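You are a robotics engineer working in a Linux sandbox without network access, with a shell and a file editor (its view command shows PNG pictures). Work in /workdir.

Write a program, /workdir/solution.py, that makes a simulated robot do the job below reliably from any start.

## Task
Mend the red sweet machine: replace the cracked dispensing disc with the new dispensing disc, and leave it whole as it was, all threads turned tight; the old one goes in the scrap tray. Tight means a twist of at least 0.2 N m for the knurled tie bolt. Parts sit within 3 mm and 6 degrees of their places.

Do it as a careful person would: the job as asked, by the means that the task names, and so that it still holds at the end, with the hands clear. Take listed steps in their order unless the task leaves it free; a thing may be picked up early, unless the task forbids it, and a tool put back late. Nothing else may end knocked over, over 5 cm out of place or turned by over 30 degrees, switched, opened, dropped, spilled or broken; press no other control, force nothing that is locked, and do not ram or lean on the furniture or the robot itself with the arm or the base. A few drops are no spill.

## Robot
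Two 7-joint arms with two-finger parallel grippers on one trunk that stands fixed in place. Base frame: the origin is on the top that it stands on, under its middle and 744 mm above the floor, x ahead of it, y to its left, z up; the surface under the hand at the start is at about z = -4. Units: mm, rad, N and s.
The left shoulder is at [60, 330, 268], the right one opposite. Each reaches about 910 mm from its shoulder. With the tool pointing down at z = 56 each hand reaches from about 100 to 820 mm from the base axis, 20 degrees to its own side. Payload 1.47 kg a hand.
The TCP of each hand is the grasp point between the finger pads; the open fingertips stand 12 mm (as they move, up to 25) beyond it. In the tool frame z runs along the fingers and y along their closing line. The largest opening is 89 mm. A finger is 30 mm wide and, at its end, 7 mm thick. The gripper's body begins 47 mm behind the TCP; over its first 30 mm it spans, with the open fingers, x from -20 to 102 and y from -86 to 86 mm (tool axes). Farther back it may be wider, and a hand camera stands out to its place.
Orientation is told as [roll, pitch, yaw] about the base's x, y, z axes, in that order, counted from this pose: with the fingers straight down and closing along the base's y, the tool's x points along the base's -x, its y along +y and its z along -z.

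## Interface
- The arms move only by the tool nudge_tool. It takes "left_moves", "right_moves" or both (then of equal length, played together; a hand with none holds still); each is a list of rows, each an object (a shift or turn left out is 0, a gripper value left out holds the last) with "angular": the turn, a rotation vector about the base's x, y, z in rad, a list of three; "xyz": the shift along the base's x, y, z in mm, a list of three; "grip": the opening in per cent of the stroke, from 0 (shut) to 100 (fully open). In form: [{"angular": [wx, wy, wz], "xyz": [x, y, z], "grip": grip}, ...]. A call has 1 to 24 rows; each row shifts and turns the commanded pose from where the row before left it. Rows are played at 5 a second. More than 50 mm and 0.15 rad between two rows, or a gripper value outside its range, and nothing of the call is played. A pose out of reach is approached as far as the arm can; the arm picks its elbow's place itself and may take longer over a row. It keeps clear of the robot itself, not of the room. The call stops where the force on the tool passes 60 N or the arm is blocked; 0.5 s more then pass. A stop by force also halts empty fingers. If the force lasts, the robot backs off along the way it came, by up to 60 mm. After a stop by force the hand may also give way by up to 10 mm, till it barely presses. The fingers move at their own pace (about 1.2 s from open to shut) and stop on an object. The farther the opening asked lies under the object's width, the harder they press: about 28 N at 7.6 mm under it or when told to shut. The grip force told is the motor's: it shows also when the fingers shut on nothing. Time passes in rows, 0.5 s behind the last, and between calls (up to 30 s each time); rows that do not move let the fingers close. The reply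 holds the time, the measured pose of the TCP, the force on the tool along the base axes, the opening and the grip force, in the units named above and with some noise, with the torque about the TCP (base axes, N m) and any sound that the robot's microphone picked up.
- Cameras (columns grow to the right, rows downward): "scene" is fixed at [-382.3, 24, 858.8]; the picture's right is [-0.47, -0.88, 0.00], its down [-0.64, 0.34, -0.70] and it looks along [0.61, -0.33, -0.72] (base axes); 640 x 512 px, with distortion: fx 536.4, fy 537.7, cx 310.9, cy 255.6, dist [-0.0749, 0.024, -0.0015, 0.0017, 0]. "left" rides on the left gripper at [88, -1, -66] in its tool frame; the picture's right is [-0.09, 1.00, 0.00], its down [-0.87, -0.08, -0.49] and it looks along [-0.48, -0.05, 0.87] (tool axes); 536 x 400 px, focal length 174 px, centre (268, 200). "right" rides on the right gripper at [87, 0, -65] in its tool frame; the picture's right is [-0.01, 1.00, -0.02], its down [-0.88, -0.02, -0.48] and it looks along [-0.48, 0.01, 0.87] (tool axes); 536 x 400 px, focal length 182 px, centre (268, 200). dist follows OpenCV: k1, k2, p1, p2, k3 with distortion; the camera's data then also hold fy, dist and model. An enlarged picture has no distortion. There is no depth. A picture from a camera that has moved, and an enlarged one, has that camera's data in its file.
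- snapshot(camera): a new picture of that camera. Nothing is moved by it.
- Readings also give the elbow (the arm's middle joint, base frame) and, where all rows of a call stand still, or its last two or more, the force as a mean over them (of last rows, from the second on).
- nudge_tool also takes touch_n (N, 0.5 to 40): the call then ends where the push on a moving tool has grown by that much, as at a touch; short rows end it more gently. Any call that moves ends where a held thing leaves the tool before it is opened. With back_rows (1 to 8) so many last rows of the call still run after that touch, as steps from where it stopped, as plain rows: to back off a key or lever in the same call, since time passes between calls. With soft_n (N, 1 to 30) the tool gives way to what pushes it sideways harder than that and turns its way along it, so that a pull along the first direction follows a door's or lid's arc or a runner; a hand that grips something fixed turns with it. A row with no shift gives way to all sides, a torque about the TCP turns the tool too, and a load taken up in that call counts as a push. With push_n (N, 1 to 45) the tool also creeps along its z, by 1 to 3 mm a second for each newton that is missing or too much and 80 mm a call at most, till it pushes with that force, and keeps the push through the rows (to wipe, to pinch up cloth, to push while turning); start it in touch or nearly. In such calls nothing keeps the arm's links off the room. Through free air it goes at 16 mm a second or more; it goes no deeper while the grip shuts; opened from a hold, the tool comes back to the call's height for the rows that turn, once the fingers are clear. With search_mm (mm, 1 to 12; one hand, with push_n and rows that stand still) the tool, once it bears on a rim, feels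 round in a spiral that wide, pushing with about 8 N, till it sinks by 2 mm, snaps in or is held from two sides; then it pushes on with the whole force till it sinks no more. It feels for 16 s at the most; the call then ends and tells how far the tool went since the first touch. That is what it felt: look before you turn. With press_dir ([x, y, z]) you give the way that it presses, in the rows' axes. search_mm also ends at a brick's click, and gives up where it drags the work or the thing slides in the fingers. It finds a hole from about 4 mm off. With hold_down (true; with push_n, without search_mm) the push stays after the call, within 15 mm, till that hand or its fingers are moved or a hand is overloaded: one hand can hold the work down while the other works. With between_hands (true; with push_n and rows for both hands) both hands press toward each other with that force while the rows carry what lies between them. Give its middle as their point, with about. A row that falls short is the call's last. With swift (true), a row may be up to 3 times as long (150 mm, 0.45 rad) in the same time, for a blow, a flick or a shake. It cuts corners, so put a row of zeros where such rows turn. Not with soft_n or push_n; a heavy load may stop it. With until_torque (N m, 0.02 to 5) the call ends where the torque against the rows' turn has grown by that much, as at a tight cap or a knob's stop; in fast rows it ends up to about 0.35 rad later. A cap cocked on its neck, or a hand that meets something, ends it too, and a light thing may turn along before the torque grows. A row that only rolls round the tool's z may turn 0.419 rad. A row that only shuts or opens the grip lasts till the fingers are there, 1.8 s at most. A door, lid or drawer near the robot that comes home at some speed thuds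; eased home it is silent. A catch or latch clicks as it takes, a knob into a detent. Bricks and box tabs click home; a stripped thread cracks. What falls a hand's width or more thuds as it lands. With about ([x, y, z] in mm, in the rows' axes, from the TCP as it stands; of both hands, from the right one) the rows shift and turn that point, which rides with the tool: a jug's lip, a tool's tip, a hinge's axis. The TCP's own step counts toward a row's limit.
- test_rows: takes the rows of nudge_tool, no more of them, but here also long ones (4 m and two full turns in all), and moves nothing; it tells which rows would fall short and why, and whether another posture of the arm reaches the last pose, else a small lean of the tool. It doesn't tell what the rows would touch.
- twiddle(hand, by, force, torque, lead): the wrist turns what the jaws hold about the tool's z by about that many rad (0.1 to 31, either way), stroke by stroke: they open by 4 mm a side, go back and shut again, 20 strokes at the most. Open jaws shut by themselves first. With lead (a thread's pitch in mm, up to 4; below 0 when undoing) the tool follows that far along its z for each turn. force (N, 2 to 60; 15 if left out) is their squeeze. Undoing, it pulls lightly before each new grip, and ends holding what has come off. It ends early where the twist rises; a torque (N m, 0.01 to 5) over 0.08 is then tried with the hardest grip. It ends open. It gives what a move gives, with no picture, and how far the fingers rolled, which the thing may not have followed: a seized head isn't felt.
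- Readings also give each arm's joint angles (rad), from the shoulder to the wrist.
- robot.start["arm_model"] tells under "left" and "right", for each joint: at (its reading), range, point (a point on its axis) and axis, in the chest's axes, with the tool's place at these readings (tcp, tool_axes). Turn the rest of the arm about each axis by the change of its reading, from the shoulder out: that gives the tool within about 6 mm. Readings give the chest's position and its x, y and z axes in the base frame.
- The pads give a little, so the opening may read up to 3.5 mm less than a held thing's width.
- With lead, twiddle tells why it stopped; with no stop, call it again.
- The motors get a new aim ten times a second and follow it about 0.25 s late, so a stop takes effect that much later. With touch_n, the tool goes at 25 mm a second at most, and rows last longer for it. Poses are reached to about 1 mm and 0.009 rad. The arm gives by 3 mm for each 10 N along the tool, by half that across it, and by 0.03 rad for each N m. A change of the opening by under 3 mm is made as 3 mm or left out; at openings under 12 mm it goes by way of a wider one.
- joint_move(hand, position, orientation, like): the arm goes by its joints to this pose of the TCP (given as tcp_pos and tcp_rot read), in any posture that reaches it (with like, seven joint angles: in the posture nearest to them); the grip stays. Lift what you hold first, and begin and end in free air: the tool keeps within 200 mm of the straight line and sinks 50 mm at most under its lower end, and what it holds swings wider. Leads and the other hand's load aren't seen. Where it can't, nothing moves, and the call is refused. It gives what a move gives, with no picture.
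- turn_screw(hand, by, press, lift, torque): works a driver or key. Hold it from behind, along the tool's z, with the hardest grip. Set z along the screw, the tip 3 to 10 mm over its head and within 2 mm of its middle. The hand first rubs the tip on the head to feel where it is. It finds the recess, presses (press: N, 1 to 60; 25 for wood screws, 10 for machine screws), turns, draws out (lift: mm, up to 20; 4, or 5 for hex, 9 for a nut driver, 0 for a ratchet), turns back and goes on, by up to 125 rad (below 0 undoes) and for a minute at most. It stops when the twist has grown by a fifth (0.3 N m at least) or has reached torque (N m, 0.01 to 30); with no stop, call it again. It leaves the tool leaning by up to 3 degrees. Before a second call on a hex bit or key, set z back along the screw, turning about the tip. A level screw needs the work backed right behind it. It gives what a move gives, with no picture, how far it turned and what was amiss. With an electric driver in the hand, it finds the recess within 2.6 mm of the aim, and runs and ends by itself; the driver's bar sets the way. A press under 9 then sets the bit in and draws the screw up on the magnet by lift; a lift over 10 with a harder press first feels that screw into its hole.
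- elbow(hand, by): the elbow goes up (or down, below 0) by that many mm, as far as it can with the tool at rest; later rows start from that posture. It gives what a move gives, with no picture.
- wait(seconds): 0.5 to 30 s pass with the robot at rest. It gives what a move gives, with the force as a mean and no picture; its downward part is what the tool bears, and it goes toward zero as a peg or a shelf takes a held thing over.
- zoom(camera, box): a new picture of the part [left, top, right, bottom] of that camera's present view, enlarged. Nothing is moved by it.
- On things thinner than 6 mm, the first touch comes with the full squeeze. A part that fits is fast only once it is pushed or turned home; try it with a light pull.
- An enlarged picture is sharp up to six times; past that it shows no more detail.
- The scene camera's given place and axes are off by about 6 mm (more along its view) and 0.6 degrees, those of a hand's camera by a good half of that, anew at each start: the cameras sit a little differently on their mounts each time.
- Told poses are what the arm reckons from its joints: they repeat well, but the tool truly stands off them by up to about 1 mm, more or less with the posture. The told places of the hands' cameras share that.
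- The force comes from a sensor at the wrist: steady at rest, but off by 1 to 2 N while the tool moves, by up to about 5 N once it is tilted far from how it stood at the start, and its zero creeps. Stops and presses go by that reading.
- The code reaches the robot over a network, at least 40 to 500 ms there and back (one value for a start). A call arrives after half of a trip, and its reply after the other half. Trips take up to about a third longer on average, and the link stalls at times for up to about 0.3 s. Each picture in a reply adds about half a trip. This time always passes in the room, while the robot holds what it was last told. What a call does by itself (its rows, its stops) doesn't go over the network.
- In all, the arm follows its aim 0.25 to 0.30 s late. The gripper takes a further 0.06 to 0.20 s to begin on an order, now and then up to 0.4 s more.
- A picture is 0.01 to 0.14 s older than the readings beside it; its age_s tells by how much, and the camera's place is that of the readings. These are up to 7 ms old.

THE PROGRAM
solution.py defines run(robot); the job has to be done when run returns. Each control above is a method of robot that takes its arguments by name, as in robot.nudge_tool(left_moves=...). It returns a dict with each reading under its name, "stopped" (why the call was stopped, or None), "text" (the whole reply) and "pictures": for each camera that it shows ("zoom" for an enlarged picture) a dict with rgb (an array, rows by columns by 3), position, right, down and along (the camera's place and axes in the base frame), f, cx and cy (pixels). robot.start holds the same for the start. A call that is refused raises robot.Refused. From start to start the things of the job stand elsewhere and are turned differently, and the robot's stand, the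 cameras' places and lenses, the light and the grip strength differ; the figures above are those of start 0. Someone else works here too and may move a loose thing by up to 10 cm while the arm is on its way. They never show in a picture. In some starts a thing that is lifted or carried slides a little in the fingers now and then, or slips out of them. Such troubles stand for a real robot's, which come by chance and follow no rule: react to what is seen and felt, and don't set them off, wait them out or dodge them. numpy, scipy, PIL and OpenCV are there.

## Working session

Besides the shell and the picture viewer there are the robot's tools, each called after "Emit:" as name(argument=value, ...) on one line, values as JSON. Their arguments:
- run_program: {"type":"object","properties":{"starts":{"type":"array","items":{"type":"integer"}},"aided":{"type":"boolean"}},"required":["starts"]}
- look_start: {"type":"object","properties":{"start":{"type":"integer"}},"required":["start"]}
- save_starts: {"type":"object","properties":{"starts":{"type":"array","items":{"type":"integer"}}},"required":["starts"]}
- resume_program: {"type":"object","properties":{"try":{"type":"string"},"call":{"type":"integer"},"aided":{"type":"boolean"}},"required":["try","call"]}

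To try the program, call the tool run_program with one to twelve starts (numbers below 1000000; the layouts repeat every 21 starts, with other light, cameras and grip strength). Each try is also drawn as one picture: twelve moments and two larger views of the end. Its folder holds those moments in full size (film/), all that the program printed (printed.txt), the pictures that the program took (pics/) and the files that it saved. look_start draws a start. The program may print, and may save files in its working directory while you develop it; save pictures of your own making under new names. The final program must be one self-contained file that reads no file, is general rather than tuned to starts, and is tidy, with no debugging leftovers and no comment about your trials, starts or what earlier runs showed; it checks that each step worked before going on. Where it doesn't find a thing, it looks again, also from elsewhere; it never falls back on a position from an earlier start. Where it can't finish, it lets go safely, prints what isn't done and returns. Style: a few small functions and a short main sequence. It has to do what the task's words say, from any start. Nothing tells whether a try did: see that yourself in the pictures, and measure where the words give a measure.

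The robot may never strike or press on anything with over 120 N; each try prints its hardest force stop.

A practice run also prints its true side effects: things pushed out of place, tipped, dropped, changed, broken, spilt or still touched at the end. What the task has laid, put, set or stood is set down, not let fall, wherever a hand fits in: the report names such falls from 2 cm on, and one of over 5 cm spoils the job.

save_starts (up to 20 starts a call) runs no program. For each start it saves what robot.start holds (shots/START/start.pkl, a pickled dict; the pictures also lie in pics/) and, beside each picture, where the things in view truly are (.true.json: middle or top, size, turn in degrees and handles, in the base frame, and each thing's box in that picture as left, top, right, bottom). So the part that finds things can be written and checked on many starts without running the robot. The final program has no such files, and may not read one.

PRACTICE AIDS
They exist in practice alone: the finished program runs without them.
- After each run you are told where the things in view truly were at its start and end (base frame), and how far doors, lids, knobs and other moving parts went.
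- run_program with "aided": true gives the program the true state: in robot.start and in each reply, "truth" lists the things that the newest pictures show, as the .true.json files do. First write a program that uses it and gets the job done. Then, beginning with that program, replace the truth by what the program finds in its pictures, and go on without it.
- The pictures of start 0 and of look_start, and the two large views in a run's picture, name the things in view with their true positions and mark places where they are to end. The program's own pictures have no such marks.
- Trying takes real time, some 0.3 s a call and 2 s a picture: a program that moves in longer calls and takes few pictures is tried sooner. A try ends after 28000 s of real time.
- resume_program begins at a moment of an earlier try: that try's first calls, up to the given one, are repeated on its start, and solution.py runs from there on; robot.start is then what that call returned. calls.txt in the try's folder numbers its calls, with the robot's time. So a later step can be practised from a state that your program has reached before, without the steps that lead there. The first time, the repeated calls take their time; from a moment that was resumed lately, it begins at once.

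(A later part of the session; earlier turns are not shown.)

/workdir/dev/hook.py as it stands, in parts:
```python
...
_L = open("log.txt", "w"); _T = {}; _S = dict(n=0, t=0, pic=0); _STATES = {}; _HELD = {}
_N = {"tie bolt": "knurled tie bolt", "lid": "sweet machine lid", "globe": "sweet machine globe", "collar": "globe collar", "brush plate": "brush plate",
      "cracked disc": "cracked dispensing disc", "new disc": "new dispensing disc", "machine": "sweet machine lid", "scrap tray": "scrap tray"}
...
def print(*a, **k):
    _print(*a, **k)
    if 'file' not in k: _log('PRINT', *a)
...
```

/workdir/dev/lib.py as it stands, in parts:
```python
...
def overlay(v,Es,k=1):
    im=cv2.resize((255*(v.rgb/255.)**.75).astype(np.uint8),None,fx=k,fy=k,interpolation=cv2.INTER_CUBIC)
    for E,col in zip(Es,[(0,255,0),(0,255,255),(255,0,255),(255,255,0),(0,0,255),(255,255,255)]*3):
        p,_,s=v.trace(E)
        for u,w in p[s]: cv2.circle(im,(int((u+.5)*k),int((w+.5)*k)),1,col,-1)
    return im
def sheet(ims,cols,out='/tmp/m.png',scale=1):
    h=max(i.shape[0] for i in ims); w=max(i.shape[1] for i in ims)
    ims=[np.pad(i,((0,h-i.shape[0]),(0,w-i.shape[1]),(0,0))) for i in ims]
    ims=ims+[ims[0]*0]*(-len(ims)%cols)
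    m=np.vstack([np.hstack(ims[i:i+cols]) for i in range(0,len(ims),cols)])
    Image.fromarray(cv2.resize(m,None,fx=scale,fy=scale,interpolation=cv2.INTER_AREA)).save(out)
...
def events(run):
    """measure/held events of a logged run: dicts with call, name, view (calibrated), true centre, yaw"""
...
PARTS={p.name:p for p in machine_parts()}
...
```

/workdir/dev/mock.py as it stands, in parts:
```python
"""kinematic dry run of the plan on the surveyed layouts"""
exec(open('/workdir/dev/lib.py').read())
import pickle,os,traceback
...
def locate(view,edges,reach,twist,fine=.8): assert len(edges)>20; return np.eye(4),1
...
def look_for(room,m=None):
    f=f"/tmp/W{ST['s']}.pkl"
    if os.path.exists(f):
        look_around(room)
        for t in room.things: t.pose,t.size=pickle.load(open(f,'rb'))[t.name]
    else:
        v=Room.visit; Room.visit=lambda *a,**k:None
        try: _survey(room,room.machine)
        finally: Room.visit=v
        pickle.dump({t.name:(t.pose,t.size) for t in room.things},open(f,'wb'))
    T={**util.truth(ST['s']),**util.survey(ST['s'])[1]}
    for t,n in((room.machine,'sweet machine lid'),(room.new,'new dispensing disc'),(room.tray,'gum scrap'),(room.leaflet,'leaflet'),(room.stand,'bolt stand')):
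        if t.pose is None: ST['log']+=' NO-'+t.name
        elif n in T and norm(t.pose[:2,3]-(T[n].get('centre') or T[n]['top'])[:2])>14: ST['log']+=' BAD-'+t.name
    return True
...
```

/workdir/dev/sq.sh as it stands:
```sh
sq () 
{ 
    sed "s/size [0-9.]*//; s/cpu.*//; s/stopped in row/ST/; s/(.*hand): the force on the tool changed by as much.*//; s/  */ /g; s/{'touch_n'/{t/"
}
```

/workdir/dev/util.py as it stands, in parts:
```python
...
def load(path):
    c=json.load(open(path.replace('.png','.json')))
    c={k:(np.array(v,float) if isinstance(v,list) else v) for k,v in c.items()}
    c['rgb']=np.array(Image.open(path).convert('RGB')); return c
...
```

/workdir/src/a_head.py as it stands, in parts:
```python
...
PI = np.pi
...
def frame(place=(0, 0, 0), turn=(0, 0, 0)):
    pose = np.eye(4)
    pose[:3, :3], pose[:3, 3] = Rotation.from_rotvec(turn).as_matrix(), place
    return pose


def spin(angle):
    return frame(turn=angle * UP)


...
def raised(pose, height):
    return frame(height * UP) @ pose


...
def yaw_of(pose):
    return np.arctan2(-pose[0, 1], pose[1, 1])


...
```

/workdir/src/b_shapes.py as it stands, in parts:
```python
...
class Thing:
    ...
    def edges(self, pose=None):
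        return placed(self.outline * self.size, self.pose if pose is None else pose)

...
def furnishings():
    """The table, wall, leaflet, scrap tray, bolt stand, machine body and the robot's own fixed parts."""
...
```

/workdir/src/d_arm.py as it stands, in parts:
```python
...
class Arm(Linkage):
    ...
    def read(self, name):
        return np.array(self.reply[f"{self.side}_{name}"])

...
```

View /tmp/m.png

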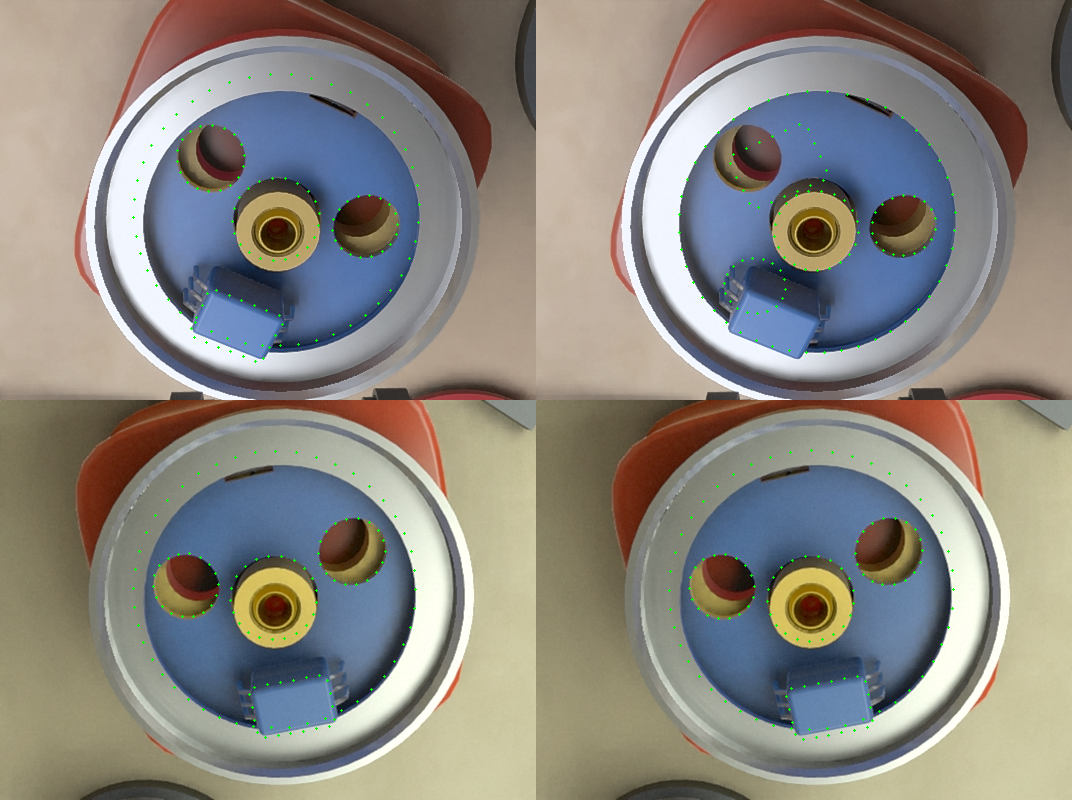

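```bash
cd /workdir; cat > /tmp/d.py <<'E'
exec(open('/workdir/dev/lib.py').read())
for run in sorted(glob.glob('runs/024_*'))+sorted(glob.glob('runs/023_start[35]'))+['runs/023_start11']:
    run=run.split('/')[-1]
    E=[e for e in events(run) if e['name']=='brush plate' and e['kind']=='measure']
    if not E: continue
    e=E[0]; p=PARTS['brush plate']; c=PARTS['collar']; c.size=p.size=e['size']; v=e['view']
    tp=frame(e['true'])@spin(e['tyaw']); out=[]
    for k in range(5):
        p.pose=frame(e['true']+(1,1,0)); c.pose=raised(p.pose,(c.seat-p.seat)*p.size); ch,sc=locate(v,np.vstack([p.edges(),c.edges()]),(12,12,5),PI); P=ch@p.pose
        out.append(f"{np.degrees(yaw_of(inv(tp)@P)):.1f}/{sc:.2f}")
    print(run,*out,P[:3,3]-e['true'])
E
python3 /tmp/d.py; source dev/sq.sh;  grep -v ' \. ' runs/024_start18/log.txt | sq | cut -c1-150 | head -24;  grep -A24 '== unscrew' runs/024_start18/log.txt | sq | cut -c1-170 | head -40
```

```text
024_start0 0.1/0.44 -0.8/0.45 -0.5/0.45 -0.8/0.44 -0.7/0.45 [ 0.51 -0.44  1.24]
024_start12 0.7/0.35 0.6/0.35 0.6/0.35 0.7/0.35 0.6/0.35 [ 1.47  1.83 -6.37]
024_start13 1.5/0.42 1.5/0.42 1.5/0.42 1.5/0.42 1.5/0.41 [ 0.3   0.01 -0.3 ]
024_start14 0.3/0.29 0.7/0.29 0.7/0.29 0.6/0.29 0.6/0.29 [ 0.74  5.27 -5.17]
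024_start16 -0.2/0.35 0.3/0.35 -0.5/0.35 -0.5/0.35 -0.4/0.35 [-0.34  0.92 -4.1 ]
024_start17 0.2/0.40 0.3/0.40 0.3/0.40 0.2/0.40 0.3/0.40 [ 0.77  1.43 -3.57]
024_start19 0.2/0.36 0.2/0.36 0.4/0.36 0.3/0.36 0.3/0.36 [-1.54 -0.3   0.5 ]
024_start20 -0.8/0.40 -0.8/0.40 -0.8/0.40 -0.7/0.41 -0.9/0.39 [ 0.08 -0.24 -0.61]
024_start4 0.7/0.43 -0.3/0.44 -0.3/0.43 0.4/0.43 0.6/0.44 [-0.58 -0.2   0.11]
024_start7 0.2/0.39 0.4/0.38 0.9/0.38 0.4/0.38 0.4/0.38 [ 0.8   0.99 -5.28]
024_start8 0.2/0.37 0.4/0.36 0.2/0.36 0.2/0.37 0.3/0.37 [-0.87 -1.48  0.27]
023_start3 0.2/0.40 0.2/0.40 0.2/0.40 0.2/0.40 0.2/0.40 [ 0.06 -0.09  0.8 ]
023_start5 -1.3/0.35 -1.3/0.35 -1.2/0.35 -1.2/0.35 -1.4/0.35 [-1.64  0.17 -3.1 ]
023_start11 1.2/0.43 -1.0/0.44 -1.0/0.43 -1.0/0.44 -1.1/0.44 [-0.19  0.74 -0.38]
 14 17.7 find_on_table machine None score 0.35 [ 478.3 -169.48 -4.13] yaw -0.0 err [0.3 2.52 1.87] size 0.970 
 14 17.7 find_on_table leaflet None score 0.43 [351.08 89.81 1. ] yaw -20.2 
 14 17.7 find_on_table new disc None score 0.41 [ 627.98 -338.93 -3.71] yaw 103.6 err [-2.02 2.07 2.74] true yaw 105.0 tilt 0 z [-6.0, 22.0] 
 14 17.7 find_on_table scrap tray None score 0.34 [ 653.3 -175.8 1. ] yaw 77.9 
 14 17.7 find_on_table bolt stand None score 0.50 [ 844.59 -406.54 1. ] yaw 27.6 
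 30 69.1 calibrate machine None score 0.57 [ 478.18 -170.57 -3.61] yaw -0.0 moved [-0.12 -1.1 0.52] err [0.18 1.43 2.39] size 0.970 
 30 69.1 camera [-3.14 0.49 1.1 ] [ 0.1 -0.22 0.59]
 32 73.2 measure new disc True score 0.62 [ 630.96 -339.38 -4.63] yaw 104.4 moved [ 2.98 -0.45 -1.02] err [0.96 1.62 1.37] true yaw 105.0 tilt 0 z [-6
 34 75.3 measure scrap tray False score 0.30 [ 653.3 -175.8 -3.61] yaw 77.9 moved [0. 0. 0.] err [-9.7 3.2 2.53] true yaw -101.0 tilt 0 z [-6.0, 26.0]
 38 79.9 measure scrap tray False score 0.30 [ 671.63 -179.14 -3.61] yaw 78.5 moved [0. 0. 0.] err [ 8.63 -0.14 2.53] true yaw -101.0 tilt 0 z [-6.0, 
 42 85.4 measure scrap tray False score 0.33 [ 670.84 -178.48 -3.61] yaw 78.1 moved [0. 0. 0.] err [7.84 0.52 2.53] true yaw -101.0 tilt 0 z [-6.0, 26
 46 90.1 measure scrap tray False score 0.31 [ 670.86 -178.18 -3.39] yaw 77.7 moved [0. 0. 0.] err [7.86 0.82 2.75] true yaw -101.0 tilt 0 z [-6.0, 26
 50 96.1 measure scrap tray False score 0.07 [ 620.15 -602.82 -3.61] yaw 84.5 moved [0. 0. 0.] err [ -42.85 -423.82 2.53] true yaw -101.0 tilt 0 z [-6
 52 99.1 PRINT Trying again: the scrap tray is lost.
 69 125.8 calibrate machine None score 0.59 [ 478.29 -170.65 -4.39] yaw -0.0 moved [ 0.11 -0.07 -0.78] err [0.29 1.35 1.61] size 0.970 
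 69 125.8 camera [ 0.39 -0.67 -0.46] [-0.13 -0.04 -0.4 ]
 71 129.6 measure new disc True score 0.62 [ 629.4 -343. -4.11] yaw 105.3 moved [-1.55 -3.62 0.28] err [-0.6 -2. 1.94] true yaw 105.0 tilt 0 z [-6.0, 
 73 131.6 measure scrap tray False score 0.29 [ 653.3 -175.8 -4.39] yaw 77.9 moved [0. 0. 0.] err [-9.7 3.2 1.76] true yaw -101.0 tilt 0 z [-6.0, 26.0
 77 136.7 measure scrap tray False score 0.33 [ 658.18 -179.84 -4.39] yaw 78.7 moved [0. 0. 0.] err [-4.82 -0.84 1.76] true yaw -101.0 tilt 0 z [-6.0,
 81 141.1 measure scrap tray False score 0.31 [ 660.07 -178.53 -4.39] yaw 78.6 moved [0. 0. 0.] err [-2.93 0.47 1.76] true yaw -101.0 tilt 0 z [-6.0, 
 85 146.6 measure scrap tray False score 0.31 [ 659.55 -177.91 -4.39] yaw 79.1 moved [0. 0. 0.] err [-3.45 1.09 1.76] true yaw -101.0 tilt 0 z [-6.0, 
 89 153.9 measure scrap tray False score 0.32 [ 658.08 -179.01 -3.43] yaw 78.7 moved [0. 0. 0.] err [-4.92 -0.01 2.71] true yaw -101.0 tilt 0 z [-6.0,
 93 160.7 measure scrap tray False score 0.31 [ 654.5 -176.11 -4.38] yaw 78.3 moved [0. 0. 0.] err [-8.5 2.89 1.76] true yaw -101.0 tilt 0 z [-6.0, 26
 93 160.7 PRINT Trying again: the scrap tray is lost.
195 320.2 ===== unscrew tie bolt
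196 324.5 . joint r [ 1.21 -0.15 -0.78 1.84 -0.11 1.41 2.37] > [ 478.6 -170.8 337.6] F [-0.1 0.1 -0.3] T [ 0. -0.01 0. ] w 88.7 
197 324.5 measure lid True score 0.44 [ 477.57 -171.29 174.08] yaw -0.0 moved [-0.8 -0.64 0.86] err [-0.43 0.71 1.91] true yaw -27.0 tilt 0 z [173.0, 210.0] 
198 326.7 . nudge r 2r [ -0.2 0.2 -78. ] -0.00 > [ 478. -170.6 260. ] F [-0.1 -0.1 -0.4] T [ 0.03 -0.01 0. ] w 40.9 
199 328.6 . nudge r 6r [ 0.4 -0. -22.4] 0.00 {t: 4} > [ 478.5 -170.1 237.4] F [ 0.3 0. -0.4] T [0.01 0.05 0. ] w 40.9 
200 330.1 . nudge r 1r [0. 0. 0.] 0.00 > [ 478.2 -170.5 237.5] F [-3. 0.3 0.4] T [-0.01 0.07 -0.01] w 28.1 
201 333.0 . nudge r 11r [0. 0. 0.] 1.50 {'push_n': 9} > [ 477.8 -170.6 237.5] F [-7.3 -2.9 8.7] T [-0.07 0.09 -0.01] w 28.1 
201 333.0 CRASH Traceback (most recent call last):
 File "solution.py", line 1253, in run
 try: _run(_Robot(robot))
 ~~~~^^^^^^^^^^^^^^^
 File "solution.py", line 1171, in run
 while steps and persist(room, *steps[0]):
 ~~~~~~~^^^^^^^^^^^^^^^^^
 File "solution.py", line 1153, in persist
 if step(room, thing):
 ~~~~^^^^^^^^^^^^^
 File "solution.py", line 1218, in f
 c = _time.process_time(); r = g(room, *a, **k); c = _time.process_time() - c
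 ~^^^^^^^^^^^^^^^
 File "solution.py", line 1088, in unscrew
 for stroke, turns in strokes(room, 1):
 ~~~~~~~^^^^^^^^^
 File "solution.py", line 1071, in strokes
 arm.grip(bolt.opening)
```

```bash
cd /workdir; cat > /tmp/d.py <<'E'
exec(open('/workdir/dev/lib.py').read())
for s in range(40):
    T={}
    for c in ['scene','left','right']:
        for t in json.load(open(f'shots/{s}/pics/000_{c}.true.json'))['things']: T.setdefault(t['name'],t)
    print(s,[T[n].get('size') for n in ('scrap tray','gum scrap') if n in T],end='; ')
ims=[]
tray=furnishings()[3]
for run in ('024_start18','024_start17'):
    E=[e for e in events(run) if e['name']=='scrap tray']
    S=pickle.load(open(f'runs/{run}/states.pkl','rb')); tray.size=S[max(S)]['things']['scrap tray']['size']; print(tray.size)
    for e in E[:2]: ims.append(overlay(e['view'],[tray.edges(frame(e['pos'])@spin(e['yaw']))]))
sheet(ims,2)
E
python3 /tmp/d.py
```

```text
0 [[149.0, 124.0, 30.0], [143.0, 119.0]]; 1 [[140.0, 128.0]]; 2 [[140.0, 117.0]]; 3 [[145.0, 124.0, 32.0], [140.0, 119.0]]; 4 [[145.0, 127.0]]; 5 [[151.0, 118.0]]; 6 [[152.0, 130.0, 28.0], [146.0, 124.0]]; 7 [[144.0, 133.0, 31.0], [139.0, 127.0]]; 8 [[146.0, 133.0]]; 9 [[153.0, 128.0]]; 10 [[147.0, 133.0]]; 11 [[149.0, 117.0]]; 12 [[138.0, 125.0]]; 13 [[157.0, 127.0, 30.0], [150.0, 121.0]]; 14 [[138.0, 126.0]]; 15 [[153.0, 140.0, 31.0], [147.0, 134.0]]; 16 [[153.0, 138.0, 32.0], [147.0, 131.0]]; 17 [[141.0, 127.0]]; 18 [[151.0, 115.0]]; 19 [[136.0, 122.0]]; 20 [[150.0, 127.0, 29.0], [144.0, 122.0]]; 21 [[149.0, 124.0, 30.0], [143.0, 119.0]]; 22 [[146.0, 135.0, 28.0], [140.0, 128.0]]; 23 [[140.0, 117.0]]; 24 [[140.0, 119.0]]; 25 [[145.0, 127.0]]; 26 [[151.0, 118.0]]; 27 [[146.0, 124.0]]; 28 [[139.0, 127.0]]; 29 [[146.0, 133.0]]; 30 [[153.0, 128.0]]; 31 [[147.0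, 133.0]]; 32 [[149.0, 117.0]]; 33 [[138.0, 125.0]]; 34 [[157.0, 127.0, 30.0], [150.0, 121.0]]; 35 [[138.0, 126.0]]; 36 [[153.0, 140.0, 31.0], [147.0, 134.0]]; 37 [[147.0, 131.0]]; 38 [[141.0, 127.0]]; 39 [[151.0, 115.0]]; 1.0089742153837482
0.9718020231078112
```

View /tmp/m.png

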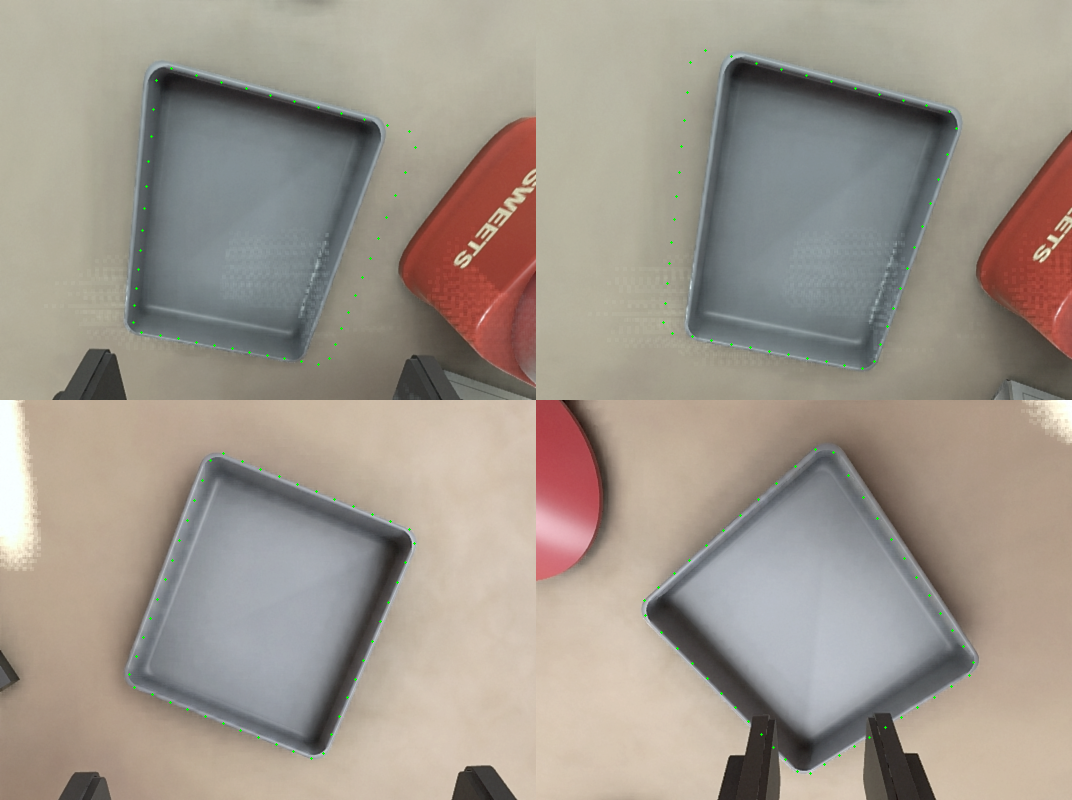

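```bash
cd /workdir; cat > /tmp/d.py <<'E'
exec(open('/workdir/dev/lib.py').read())
tray=furnishings()[3]
for run in sorted(glob.glob('runs/024_*'))+sorted(glob.glob('runs/023_start[35]'))+['runs/023_start11']:
    run=run.split('/')[-1]
    E=[e for e in events(run) if e['name']=='scrap tray' and 'true' in e]
    S=pickle.load(open(f'runs/{run}/states.pkl','rb')); tray.size=S[max(S)]['things']['scrap tray']['size']
    for e in E[:2 if '18' in run else 1]:
        out=[]
        for loose in (3,5,7):
            P=frame(np.r_[e['true'][:2]+5,e['pos'][2]])@spin(e['yaw']); ch,sc=locate(e['view'],tray.edges(P),(20,20,0),.25,loose)
            P2=frame((45,45,0))@P
            out.append(f"{norm(((ch@P)[:3,3]-e['true'])[:2]):4.1f} {sc:.2f} (off {locate(e['view'],tray.edges(P2),(20,20,0),.25,loose)[1]:.2f})")
        print(run,*out,sep=' | ')
E
python3 /tmp/d.py;  source dev/sq.sh; grep -E '=====|PRINT' runs/024_start4/log.txt | cut -c1-100;  grep -A12 '== unscrew' runs/024_start4/log.txt | sq | cut -c1-170
```

```text
024_start0 |  1.9 0.45 (off 0.09) |  2.0 0.53 (off 0.10) |  2.0 0.58 (off 0.08)
024_start12 |  2.2 0.47 (off 0.02) |  2.1 0.52 (off 0.02) |  2.1 0.55 (off 0.03)
024_start13 |  1.5 0.42 (off 0.17) |  2.9 0.50 (off 0.01) |  2.9 0.53 (off -0.03)
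024_start14 |  2.0 0.37 (off 0.04) |  2.0 0.48 (off 0.07) |  1.1 0.53 (off 0.04)
024_start16 |  7.0 0.40 (off 0.03) |  5.2 0.47 (off 0.03) |  5.0 0.53 (off 0.06)
024_start17 |  0.9 0.44 (off 0.17) |  1.0 0.49 (off 0.19) |  0.9 0.55 (off 0.19)
024_start18 |  6.7 0.29 (off 0.16) |  1.9 0.40 (off 0.21) |  2.7 0.46 (off 0.25)
024_start18 |  6.7 0.30 (off 0.17) |  2.6 0.40 (off 0.22) |  1.8 0.47 (off 0.26)
024_start19 |  1.8 0.47 (off 0.16) |  1.8 0.54 (off 0.18) |  2.4 0.58 (off 0.17)
024_start20 |  1.5 0.45 (off 0.03) |  1.5 0.50 (off -0.02) |  1.6 0.54 (off 0.04)
024_start4 |  0.7 0.44 (off 0.10) |  2.0 0.50 (off 0.12) |  0.7 0.57 (off 0.07)
024_start7 |  2.5 0.46 (off 0.17) |  2.4 0.51 (off 0.19) |  2.4 0.57 (off 0.21)
024_start8 |  1.4 0.42 (off 0.13) |  0.3 0.50 (off 0.10) |  1.3 0.53 (off 0.10)
023_start3 |  0.7 0.46 (off 0.06) |  0.7 0.51 (off 0.07) |  0.7 0.55 (off 0.07)
023_start5 |  4.1 0.45 (off 0.12) |  0.8 0.54 (off 0.14) |  0.9 0.59 (off 0.15)
023_start11 |  4.9 0.42 (off 0.08) |  1.3 0.49 (off 0.13) |  1.2 0.55 (off 0.18)
 35   90.5 ===== unscrew tie bolt
 81  192.7 ===== take_off tie bolt
 96  221.2 ===== take_off lid
111  251.6 ===== take_off globe
125  280.1 ===== note_turn_of brush plate
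127  284.0 ===== take_off collar
142  314.9 ===== take_off brush plate
157  345.0 ===== note_turn_of cracked disc
159  348.9 ===== scrap cracked disc
177  386.9 ===== fit new disc
192  420.1 ===== fit brush plate
207  448.1 ===== fit collar
224  485.5 ===== fit globe
239  517.6 ===== fit lid
255  548.1 ===== fit tie bolt
273  588.8 ===== tighten tie bolt
345  758.7 ===== unscrew tie bolt
391  865.2 ===== fit tie bolt
425  928.1 ===== tighten tie bolt
497 1104.6 ===== unscrew tie bolt
543 1211.7 ===== fit tie bolt
560 1249.0 ===== tighten tie bolt
 35 90.5 ===== unscrew tie bolt
 36 94.2 . joint r [ 1.5 -0.13 -0.12 1.87 -0.02 1.4 2.78] > [149.7 102.8 335.9] F [ 0.4 -0.3 0. ] T [0.05 0.06 0. ] w 88.7 
 37 94.2 measure lid True score 0.44 [149.89 102.4 171.98] yaw -0.0 moved [ 0.01 -0.17 0.09] err [-0.11 -0.6 0.69] true yaw -77.0 tilt 0 z [172.0, 209.0] 
 38 97.1 . nudge r 2r [ 0.2 -0.2 -77.9] 0.00 > [150. 102. 258.1] F [-0.2 -0.3 0.1] T [ 0.03 -0.02 0.01] w 40.9 
 39 99.3 . nudge r 6r [ -0.1 0.6 -22.1] 0.00 {t: 4} > [150.5 103.1 235.7] F [-0.2 0. 0.1] T [ 0. -0.02 0. ] w 40.9 
 40 101.1 . nudge r 1r [0. 0. 0.] 0.00 > [149.8 103.1 236.4] F [-2.8 -0.7 0.7] T [ 0. -0.01 0.01] w 27.9 
 41 104.3 . nudge r 11r [0. 0. 0.] 1.50 {'push_n': 9} > [149.7 103. 236.6] F [-3.9 -4.7 8.9] T [-0.15 0.02 -0.02] w 27.9 
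 42 106.3 . nudge r 1r [0. 0. 0.] 0.00 > [149.7 103. 236.5] F [-0.1 -0.3 -0.1] T [ 0.05 -0.01 0. ] w 40.5 
 43 108.2 . nudge r 4r [0. 0. 0.] -1.50 > [149.7 103.4 231.1] F [-0.1 -0.2 0.1] T [ 0.03 0. -0.01] w 40.5 
 44 109.4 . nudge r 1r [ 0.8 -0.3 4.8] 0.00 > [151. 102.9 236.2] F [ 0.1 -0.3 -0.3] T [0.04 0.02 0. ] w 40.5 
 45 111.2 . nudge r 1r [0. 0. 0.] 0.00 > [149.8 102.7 236.1] F [-2.6 -1.2 0.2] T [0.04 0.03 0.01] w 27.9 
 46 115.0 . nudge r 14r [0. 0. 0.9] 5.60 > [149.8 102.9 237. ] F [-2.4 1.7 -2. ] T [ 0.04 -0.03 -0.02] w 27.9 
 47 116.6 . nudge r 1r [0. 0. 0.] 0.00 > [150.7 102.5 237.9] F [-0.4 -0.1 0.2] T [ 0.03 -0.05 0. ] w 40.9 
--
345 758.7 ===== unscrew tie bolt
346 766.5 . joint r [ 0.43 -0.19 0.84 1.85 0.14 1.43 2.76] > [150.6 102.9 341.9] F [-0.1 -0.4 0.1] T [0.04 0. 0.01] w 40.5 
347 766.5 measure lid True score 0.43 [152.27 103.37 171.6 ] yaw -0.0 moved [ 0.51 -1.04 -0.22] err [ 0.27 -0.63 0.31] true yaw -76.0 tilt 0 z [172.0, 209.0] 
348 768.9 . nudge r 2r [ -0.5 0.1 -78.4] 0.00 > [149. 103.2 263.5] F [-0.2 -0.4 0. ] T [ 0.05 -0.04 0.01] w 40.5 
349 771.1 . nudge r 6r [ 1.1 -0.2 -22. ] -0.00 {t: 4} > [150.8 103.2 241.2] F [-0.1 -0.2 0. ] T [ 0.03 -0.02 0.01] w 40.5 
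350 772.9 . nudge r 1r [0. 0. 0.] 0.00 > [151.5 103.3 241.4] F [ 2.3 -0.7 -0.2] T [ 0.06 -0.09 0. ] w 27.6 
351 776.1 . nudge r 11r [0. 0. 0.] 1.50 {'push_n': 9} > [149.5 103.3 239.8] F [-2.3 -6.5 10.9] T [-0.07 0.04 0. ] w 27.6 
352 778.1 . nudge r 1r [0. 0. 0.] 0.00 > [149.5 103.2 239.7] F [ 0.1 -0.3 0. ] T [0.04 0.01 0.02] w 41.6 
353 779.9 . nudge r 4r [0. 0. 0.] -1.50 > [150.7 102.4 234.2] F [ 0. -0.3 -0.2] T [ 0.03 -0.01 0.02] w 41.6 
354 781.0 . nudge r 1r [0.1 0.8 7.2] 0.00 > [150.6 103.9 241.5] F [-0.7 -0.3 -0.3] T [ 0.02 -0.07 0.02] w 41.6 
355 782.9 . nudge r 1r [0. 0. 0.] 0.00 > [151.6 104. 241.8] F [2.6 0.1 0.1] T [ 0.02 -0.02 0. ] w 27.6 
356 786.6 . nudge r 14r [0. 0. 0.9] 5.60 > [151.9 103.8 242.7] F [ 2.5 -0.7 -2.5] T [0.07 0. 0. ] w 27.6 
357 788.2 . nudge r 1r [0. 0. 0.] 0.00 > [150.9 103.8 242.5] F [-0.1 -0.5 0.1] T [ 0.07 -0.02 0.01] w 41.2 
--
497 1104.6 ===== unscrew tie bolt
498 1112.0 . joint r [ 0.16 -0.29 1.04 1.85 0.25 1.44 2.72] > [150.3 102.9 341.5] F [-0.3 -0.3 0.3] T [ 0.04 -0.05 0.01] w 40.5 
499 1112.0 measure lid True score 0.47 [149.73 102.35 171.6 ] yaw -0.0 moved [-0.51 0.32 -0.03] err [-0.27 -0.65 0.31] true yaw -77.0 tilt 0 z [172.0, 209.0] 
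500 1114.5 . nudge r 2r [ -0.2 0.1 -78. ] -0.00 > [149.1 102.8 263.2] F [-0.2 0. 0. ] T [-0.01 -0.02 0.01] w 40.5 
501 1116.7 . nudge r 6r [ 1. 0.2 -21.7] 0.01 {t: 4} > [151.4 102.6 242. ] F [-0.3 -0.1 0.2] T [ 0.01 -0.05 0.01] w 40.5 
502 1118.5 . nudge r 1r [0. 0. 0.] 0.00 > [150. 102.8 241.8] F [-2.9 -0.9 0.4] T [0.08 0.13 0.01] w 27.2 
503 1121.8 . nudge r 11r [0. 0. 0.] 1.50 {'push_n': 9} > [149.3 102.9 242.3] F [-4.9 -5.3 9.4] T [-0.21 0.12 -0.02] w 27.6 
504 1123.8 . nudge r 1r [0. 0. 0.] 0.00 > [149.2 102.8 242.2] F [ 0.1 -0.5 0.2] T [ 0.07 -0.01 0. ] w 41.2 
505 1125.6 . nudge r 4r [0. 0. 0.] -1.50 > [151.3 102.7 238.1] F [-0.5 -0.4 0.3] T [ 0.04 -0.06 0.01] w 41.2 
506 1126.9 . nudge r 1r [ 0.1 -0.1 4.1] 0.01 > [151.2 102.7 242.3] F [ 0. -0.6 0.2] T [0.08 0. 0.01] w 41.2 
507 1128.7 . nudge r 1r [0. 0. 0.] 0.00 > [149.8 102.8 242.2] F [-2.6 -1. 0.6] T [0.05 0.03 0.02] w 27.6 
508 1132.6 . nudge r 14r [0. 0. 0.9] 5.60 > [150.3 103. 242.9] F [-3.3 0.5 0.6] T [ 0.05 -0.03 -0.01] w 27.6 
509 1134.2 . nudge r 1r [0. 0. 0.] 0.00 > [151.1 102.6 243.1] F [ 0.1 -0.2 0.2] T [0.03 0. 0.01] w 41.2 
```

```bash
cd /workdir; source dev/sq.sh; awk '$1>=255 && $1<=346' runs/024_start4/log.txt | grep -E "until|twid|touch|measure|held" | sq | cut -c1-190; echo; awk '$1>=560' runs/024_start4/log.txt | grep -E "until|twid" | sq | cut -c1-190
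```

```text
255 548.1 measure lid True score 0.66 [149.73 103.25 171.69] yaw -0.0 moved [-0.35 0.29 -0.2 ] err [-0.27 -0.75 0.4 ] true yaw -75.0 tilt 0 z [172.0, 209.0] 
257 551.5 measure tie bolt True score 0.34 [329.88 -77.22 9.44] yaw 58.1 moved [ 0.4 -0.15 0. ] err [ 0.84 -0.59 0.58] true yaw 143.0 tilt 84 z [-22.0, 30.0] 
259 556.4 . nudge r 6r [ -0.2 0.8 -22.3] 0.00 {t: 4} > [339.7 -61.6 25.7] F [-0.3 -0.2 0.2] T [ 0.04 -0.03 0. ] w 41.2 
261 558.2 held tie bolt None [ 0.58 0.68 -6.43] [2.4] err [ 0.71 -0.51 0.58] true yaw 143.0 tilt 84 z [-22.0, 30.0]
265 566.6 held tie bolt None [-5.79 3.6 0.27] [2.46] err [ 0.36 0.34 -0.31] true yaw -167.0 tilt 1 z [230.0, 365.0]
268 575.6 . nudge r 24r [ 0. 0. -47.4] 0.00 {t: 3} > [162.4 94.6 305.7] F [ 0. -0.6 -0.2] T [ 0.05 0. -0.01] w 27.9 
269 581.5 . nudge r 24r [ 0. 0. -47.4] 0.00 {t: 3} > [162.2 94.7 257.5] F [ 0. -0.4 -0.2] T [0.04 0. 0.01] w 27.9 
270 585.4 . nudge r 15r [ 0. 0. -29.7] 0.00 {t: 3} > [162.3 94.1 232.9] F [-0.1 -0.4 0.5] T [ 0.05 0. -0.01] w 27.9 ST 15 
273 588.8 measure tie bolt True score 0.48 [152.19 102.54 214.1 ] yaw 122.9 moved [ 2.11 -0.43 0. ] err [ 1.19 -1.46 0.77] true yaw -167.0 tilt 0 z [95.0, 228.0] 
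275 596.0 measure lid True score 0.48 [151.76 104.41 171.82] yaw -0.0 moved [2.03 1.17 0.13] err [-0.24 0.41 0.53] true yaw -75.0 tilt 0 z [172.0, 209.0] 
277 600.6 . nudge r 6r [ 0.7 -0.4 -22. ] -0.00 {t: 4} > [151. 102.2 240.9] F [ 0.1 -0.3 0. ] T [0.03 0. 0.01] w 40.9 
279 604.6 . nudge r 6r [0. 0. 0.] -1.50 {'push_n': 9, 'until_torque': 0.13} > [149.9 104.3 240.9] F [-2.1 0. 8.4] T [-0.13 0.1 0.03] w 27.9 
284 616.2 . nudge r 19r [ 0. 0. -0.9] -5.60 {'until_torque': 0.13} > [150.8 102.6 240.3] F [-0.6 1.8 0. ] T [0.01 0. 0.02] w 27.9 
289 629.4 . nudge r 19r [ 0. 0. -0.9] -5.60 {'until_torque': 0.13} > [150.9 102.4 239. ] F [ 0.4 -0.1 -0.1] T [ 0.07 -0.01 0.03] w 27.9 
294 642.7 . nudge r 19r [ 0. 0. -0.9] -5.60 {'until_torque': 0.13} > [150.9 101.8 237.4] F [ 1.8 -0.4 -0.2] T [ 0.02 -0.04 0. ] w 27.6 
299 656.2 . nudge r 19r [ 0. 0. -0.9] -5.60 {'until_torque': 0.13} > [151.2 102.2 237. ] F [-0.5 0.9 -0.3] T [ 0.05 -0.02 -0.01] w 27.6 
304 670.5 . nudge r 24r [ 0. 0. -0.5] -3.36 {'until_torque': 0.13} > [151.7 103.7 236.7] F [ 0.3 6.2 -0.1] T [ 0.19 -0.02 0.03] w 27.9 
305 674.8 . nudge r 16r [ 0. 0. -0.4] -2.24 {'until_torque': 0.13} > [151. 102.5 236.3] F [-1. -0.4 0.2] T [ 0.09 -0.04 -0.01] w 27.9 
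310 686.5 . nudge r 24r [ 0. 0. -0.5] -3.36 {'until_torque': 0.13} > [150.5 103.5 235.6] F [-0.5 -0.4 0.6] T [ 0.07 -0.02 -0.16] w 27.9 ST 12 (right hand): the torque grew by the amount aske
315 701.7 . nudge r 24r [0. 0. 0.] -0.70 {'push_n': 9, 'until_torque': 0.35} > [151.8 103.4 233.6] F [ 1.9 -4.6 10.5] T [-0.05 -0.06 0.28] w 27.9 
320 709.5 . nudge r 24r [ 0. 0. -0.5] -3.36 {'until_torque': 0.13} > [150.9 102.3 236.4] F [-0.1 0.2 0.1] T [ 0.08 0.03 -0.22] w 27.6 ST 2 (right hand): the torque grew by the amount asked; 
325 723.1 . nudge r 24r [0. 0. 0.] -0.70 {'push_n': 9, 'until_torque': 0.3} > [151.9 103.2 232.6] F [ 1.5 -1.2 7.3] T [ 0.03 -0.03 0.28] w 27.9 
330 730.5 . nudge r 24r [ 0. 0. -0.5] -3.36 {'until_torque': 0.13} > [150.7 102.2 235.7] F [-0.8 -0.2 0.4] T [ 0.04 -0.05 -0.25] w 27.6 ST 2 (right hand): the torque grew by the amount asked
335 743.9 . nudge r 24r [0. 0. 0.] -0.70 {'push_n': 9, 'until_torque': 0.26} > [152. 103.4 232.3] F [ 1.1 -4.2 10.3] T [-0.07 -0.06 0.26] w 27.9 
340 751.7 . nudge r 24r [ 0. 0. -0.5] -3.36 {'until_torque': 0.13} > [150.1 101.9 235.6] F [ 0. 1.1 -0.3] T [ 0.08 0.04 -0.18] w 27.9 ST 3 (right hand): the torque grew by the amount asked; 

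566 1266.2 . nudge r 6r [0. 0. 0.] -1.50 {'push_n': 9, 'until_torque': 0.13} > [150.3 102.9 240.4] F [ 1.2 -5.7 8. ] T [-0.06 -0.02 0.03] w 27.6 
571 1277.7 . nudge r 19r [ 0. 0. -0.9] -5.60 {'until_torque': 0.13} > [150.4 102.7 240. ] F [ 0.6 -2.9 -0.3] T [ 0.01 -0.05 0.02] w 27.9 
576 1292.3 . nudge r 19r [ 0. 0. -0.9] -5.60 {'until_torque': 0.13} > [150.2 103.1 239.2] F [ 0.6 1.1 -2.3] T [ 0.07 -0.03 -0.01] w 27.9 
581 1307.2 . nudge r 19r [ 0. 0. -0.9] -5.60 {'until_torque': 0.13} > [150.4 103.3 237.7] F [ 0.6 1. -2.5] T [ 0.08 -0.02 -0.01] w 27.9 
586 1322.1 . nudge r 19r [ 0. 0. -0.9] -5.60 {'until_torque': 0.13} > [150.2 102.9 237. ] F [ 0.5 1.3 -2.4] T [ 0.04 -0.04 0. ] w 27.6 
591 1337.1 . nudge r 24r [ 0. 0. -0.5] -3.36 {'until_torque': 0.13} > [150.1 102.8 236.3] F [ 0. -3.8 0. ] T [ 0. -0.07 0.01] w 27.6 
592 1342.2 . nudge r 16r [ 0. 0. -0.4] -2.24 {'until_torque': 0.13} > [150.5 102.9 235.8] F [ 0.3 1.4 -2.5] T [-0.02 -0.06 -0.01] w 27.6 
597 1354.6 . nudge r 24r [ 0. 0. -0.5] -3.36 {'until_torque': 0.13} > [150. 103.2 235.8] F [-1. 0.1 0.1] T [ 0. -0.02 -0.15] w 27.9 ST 12 (right hand): the torque grew by the amount asked; t
602 1370.4 . nudge r 24r [0. 0. 0.] -0.70 {'push_n': 9, 'until_torque': 0.35} > [152.8 103.3 233.3] F [ 1.3 -3.6 9.3] T [-0.08 -0.04 0.3 ] w 27.9 
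607 1377.9 . nudge r 24r [ 0. 0. -0.5] -3.36 {'until_torque': 0.13} > [150.7 103.4 236.3] F [ 0.4 -0.6 0. ] T [ 0.06 -0.01 -0.21] w 27.6 ST 2 (right hand): the torque grew by the amount aske
612 1386.5 . nudge r 24r [0. 0. 0.] -0.70 {'push_n': 9, 'until_torque': 0.3} > [151.4 103.6 235.7] F [ 1.1 -0.6 0.7] T [ 0.01 -0.09 -0.03] w 27.9 ST 5 (right hand): the torque grew by the am
```

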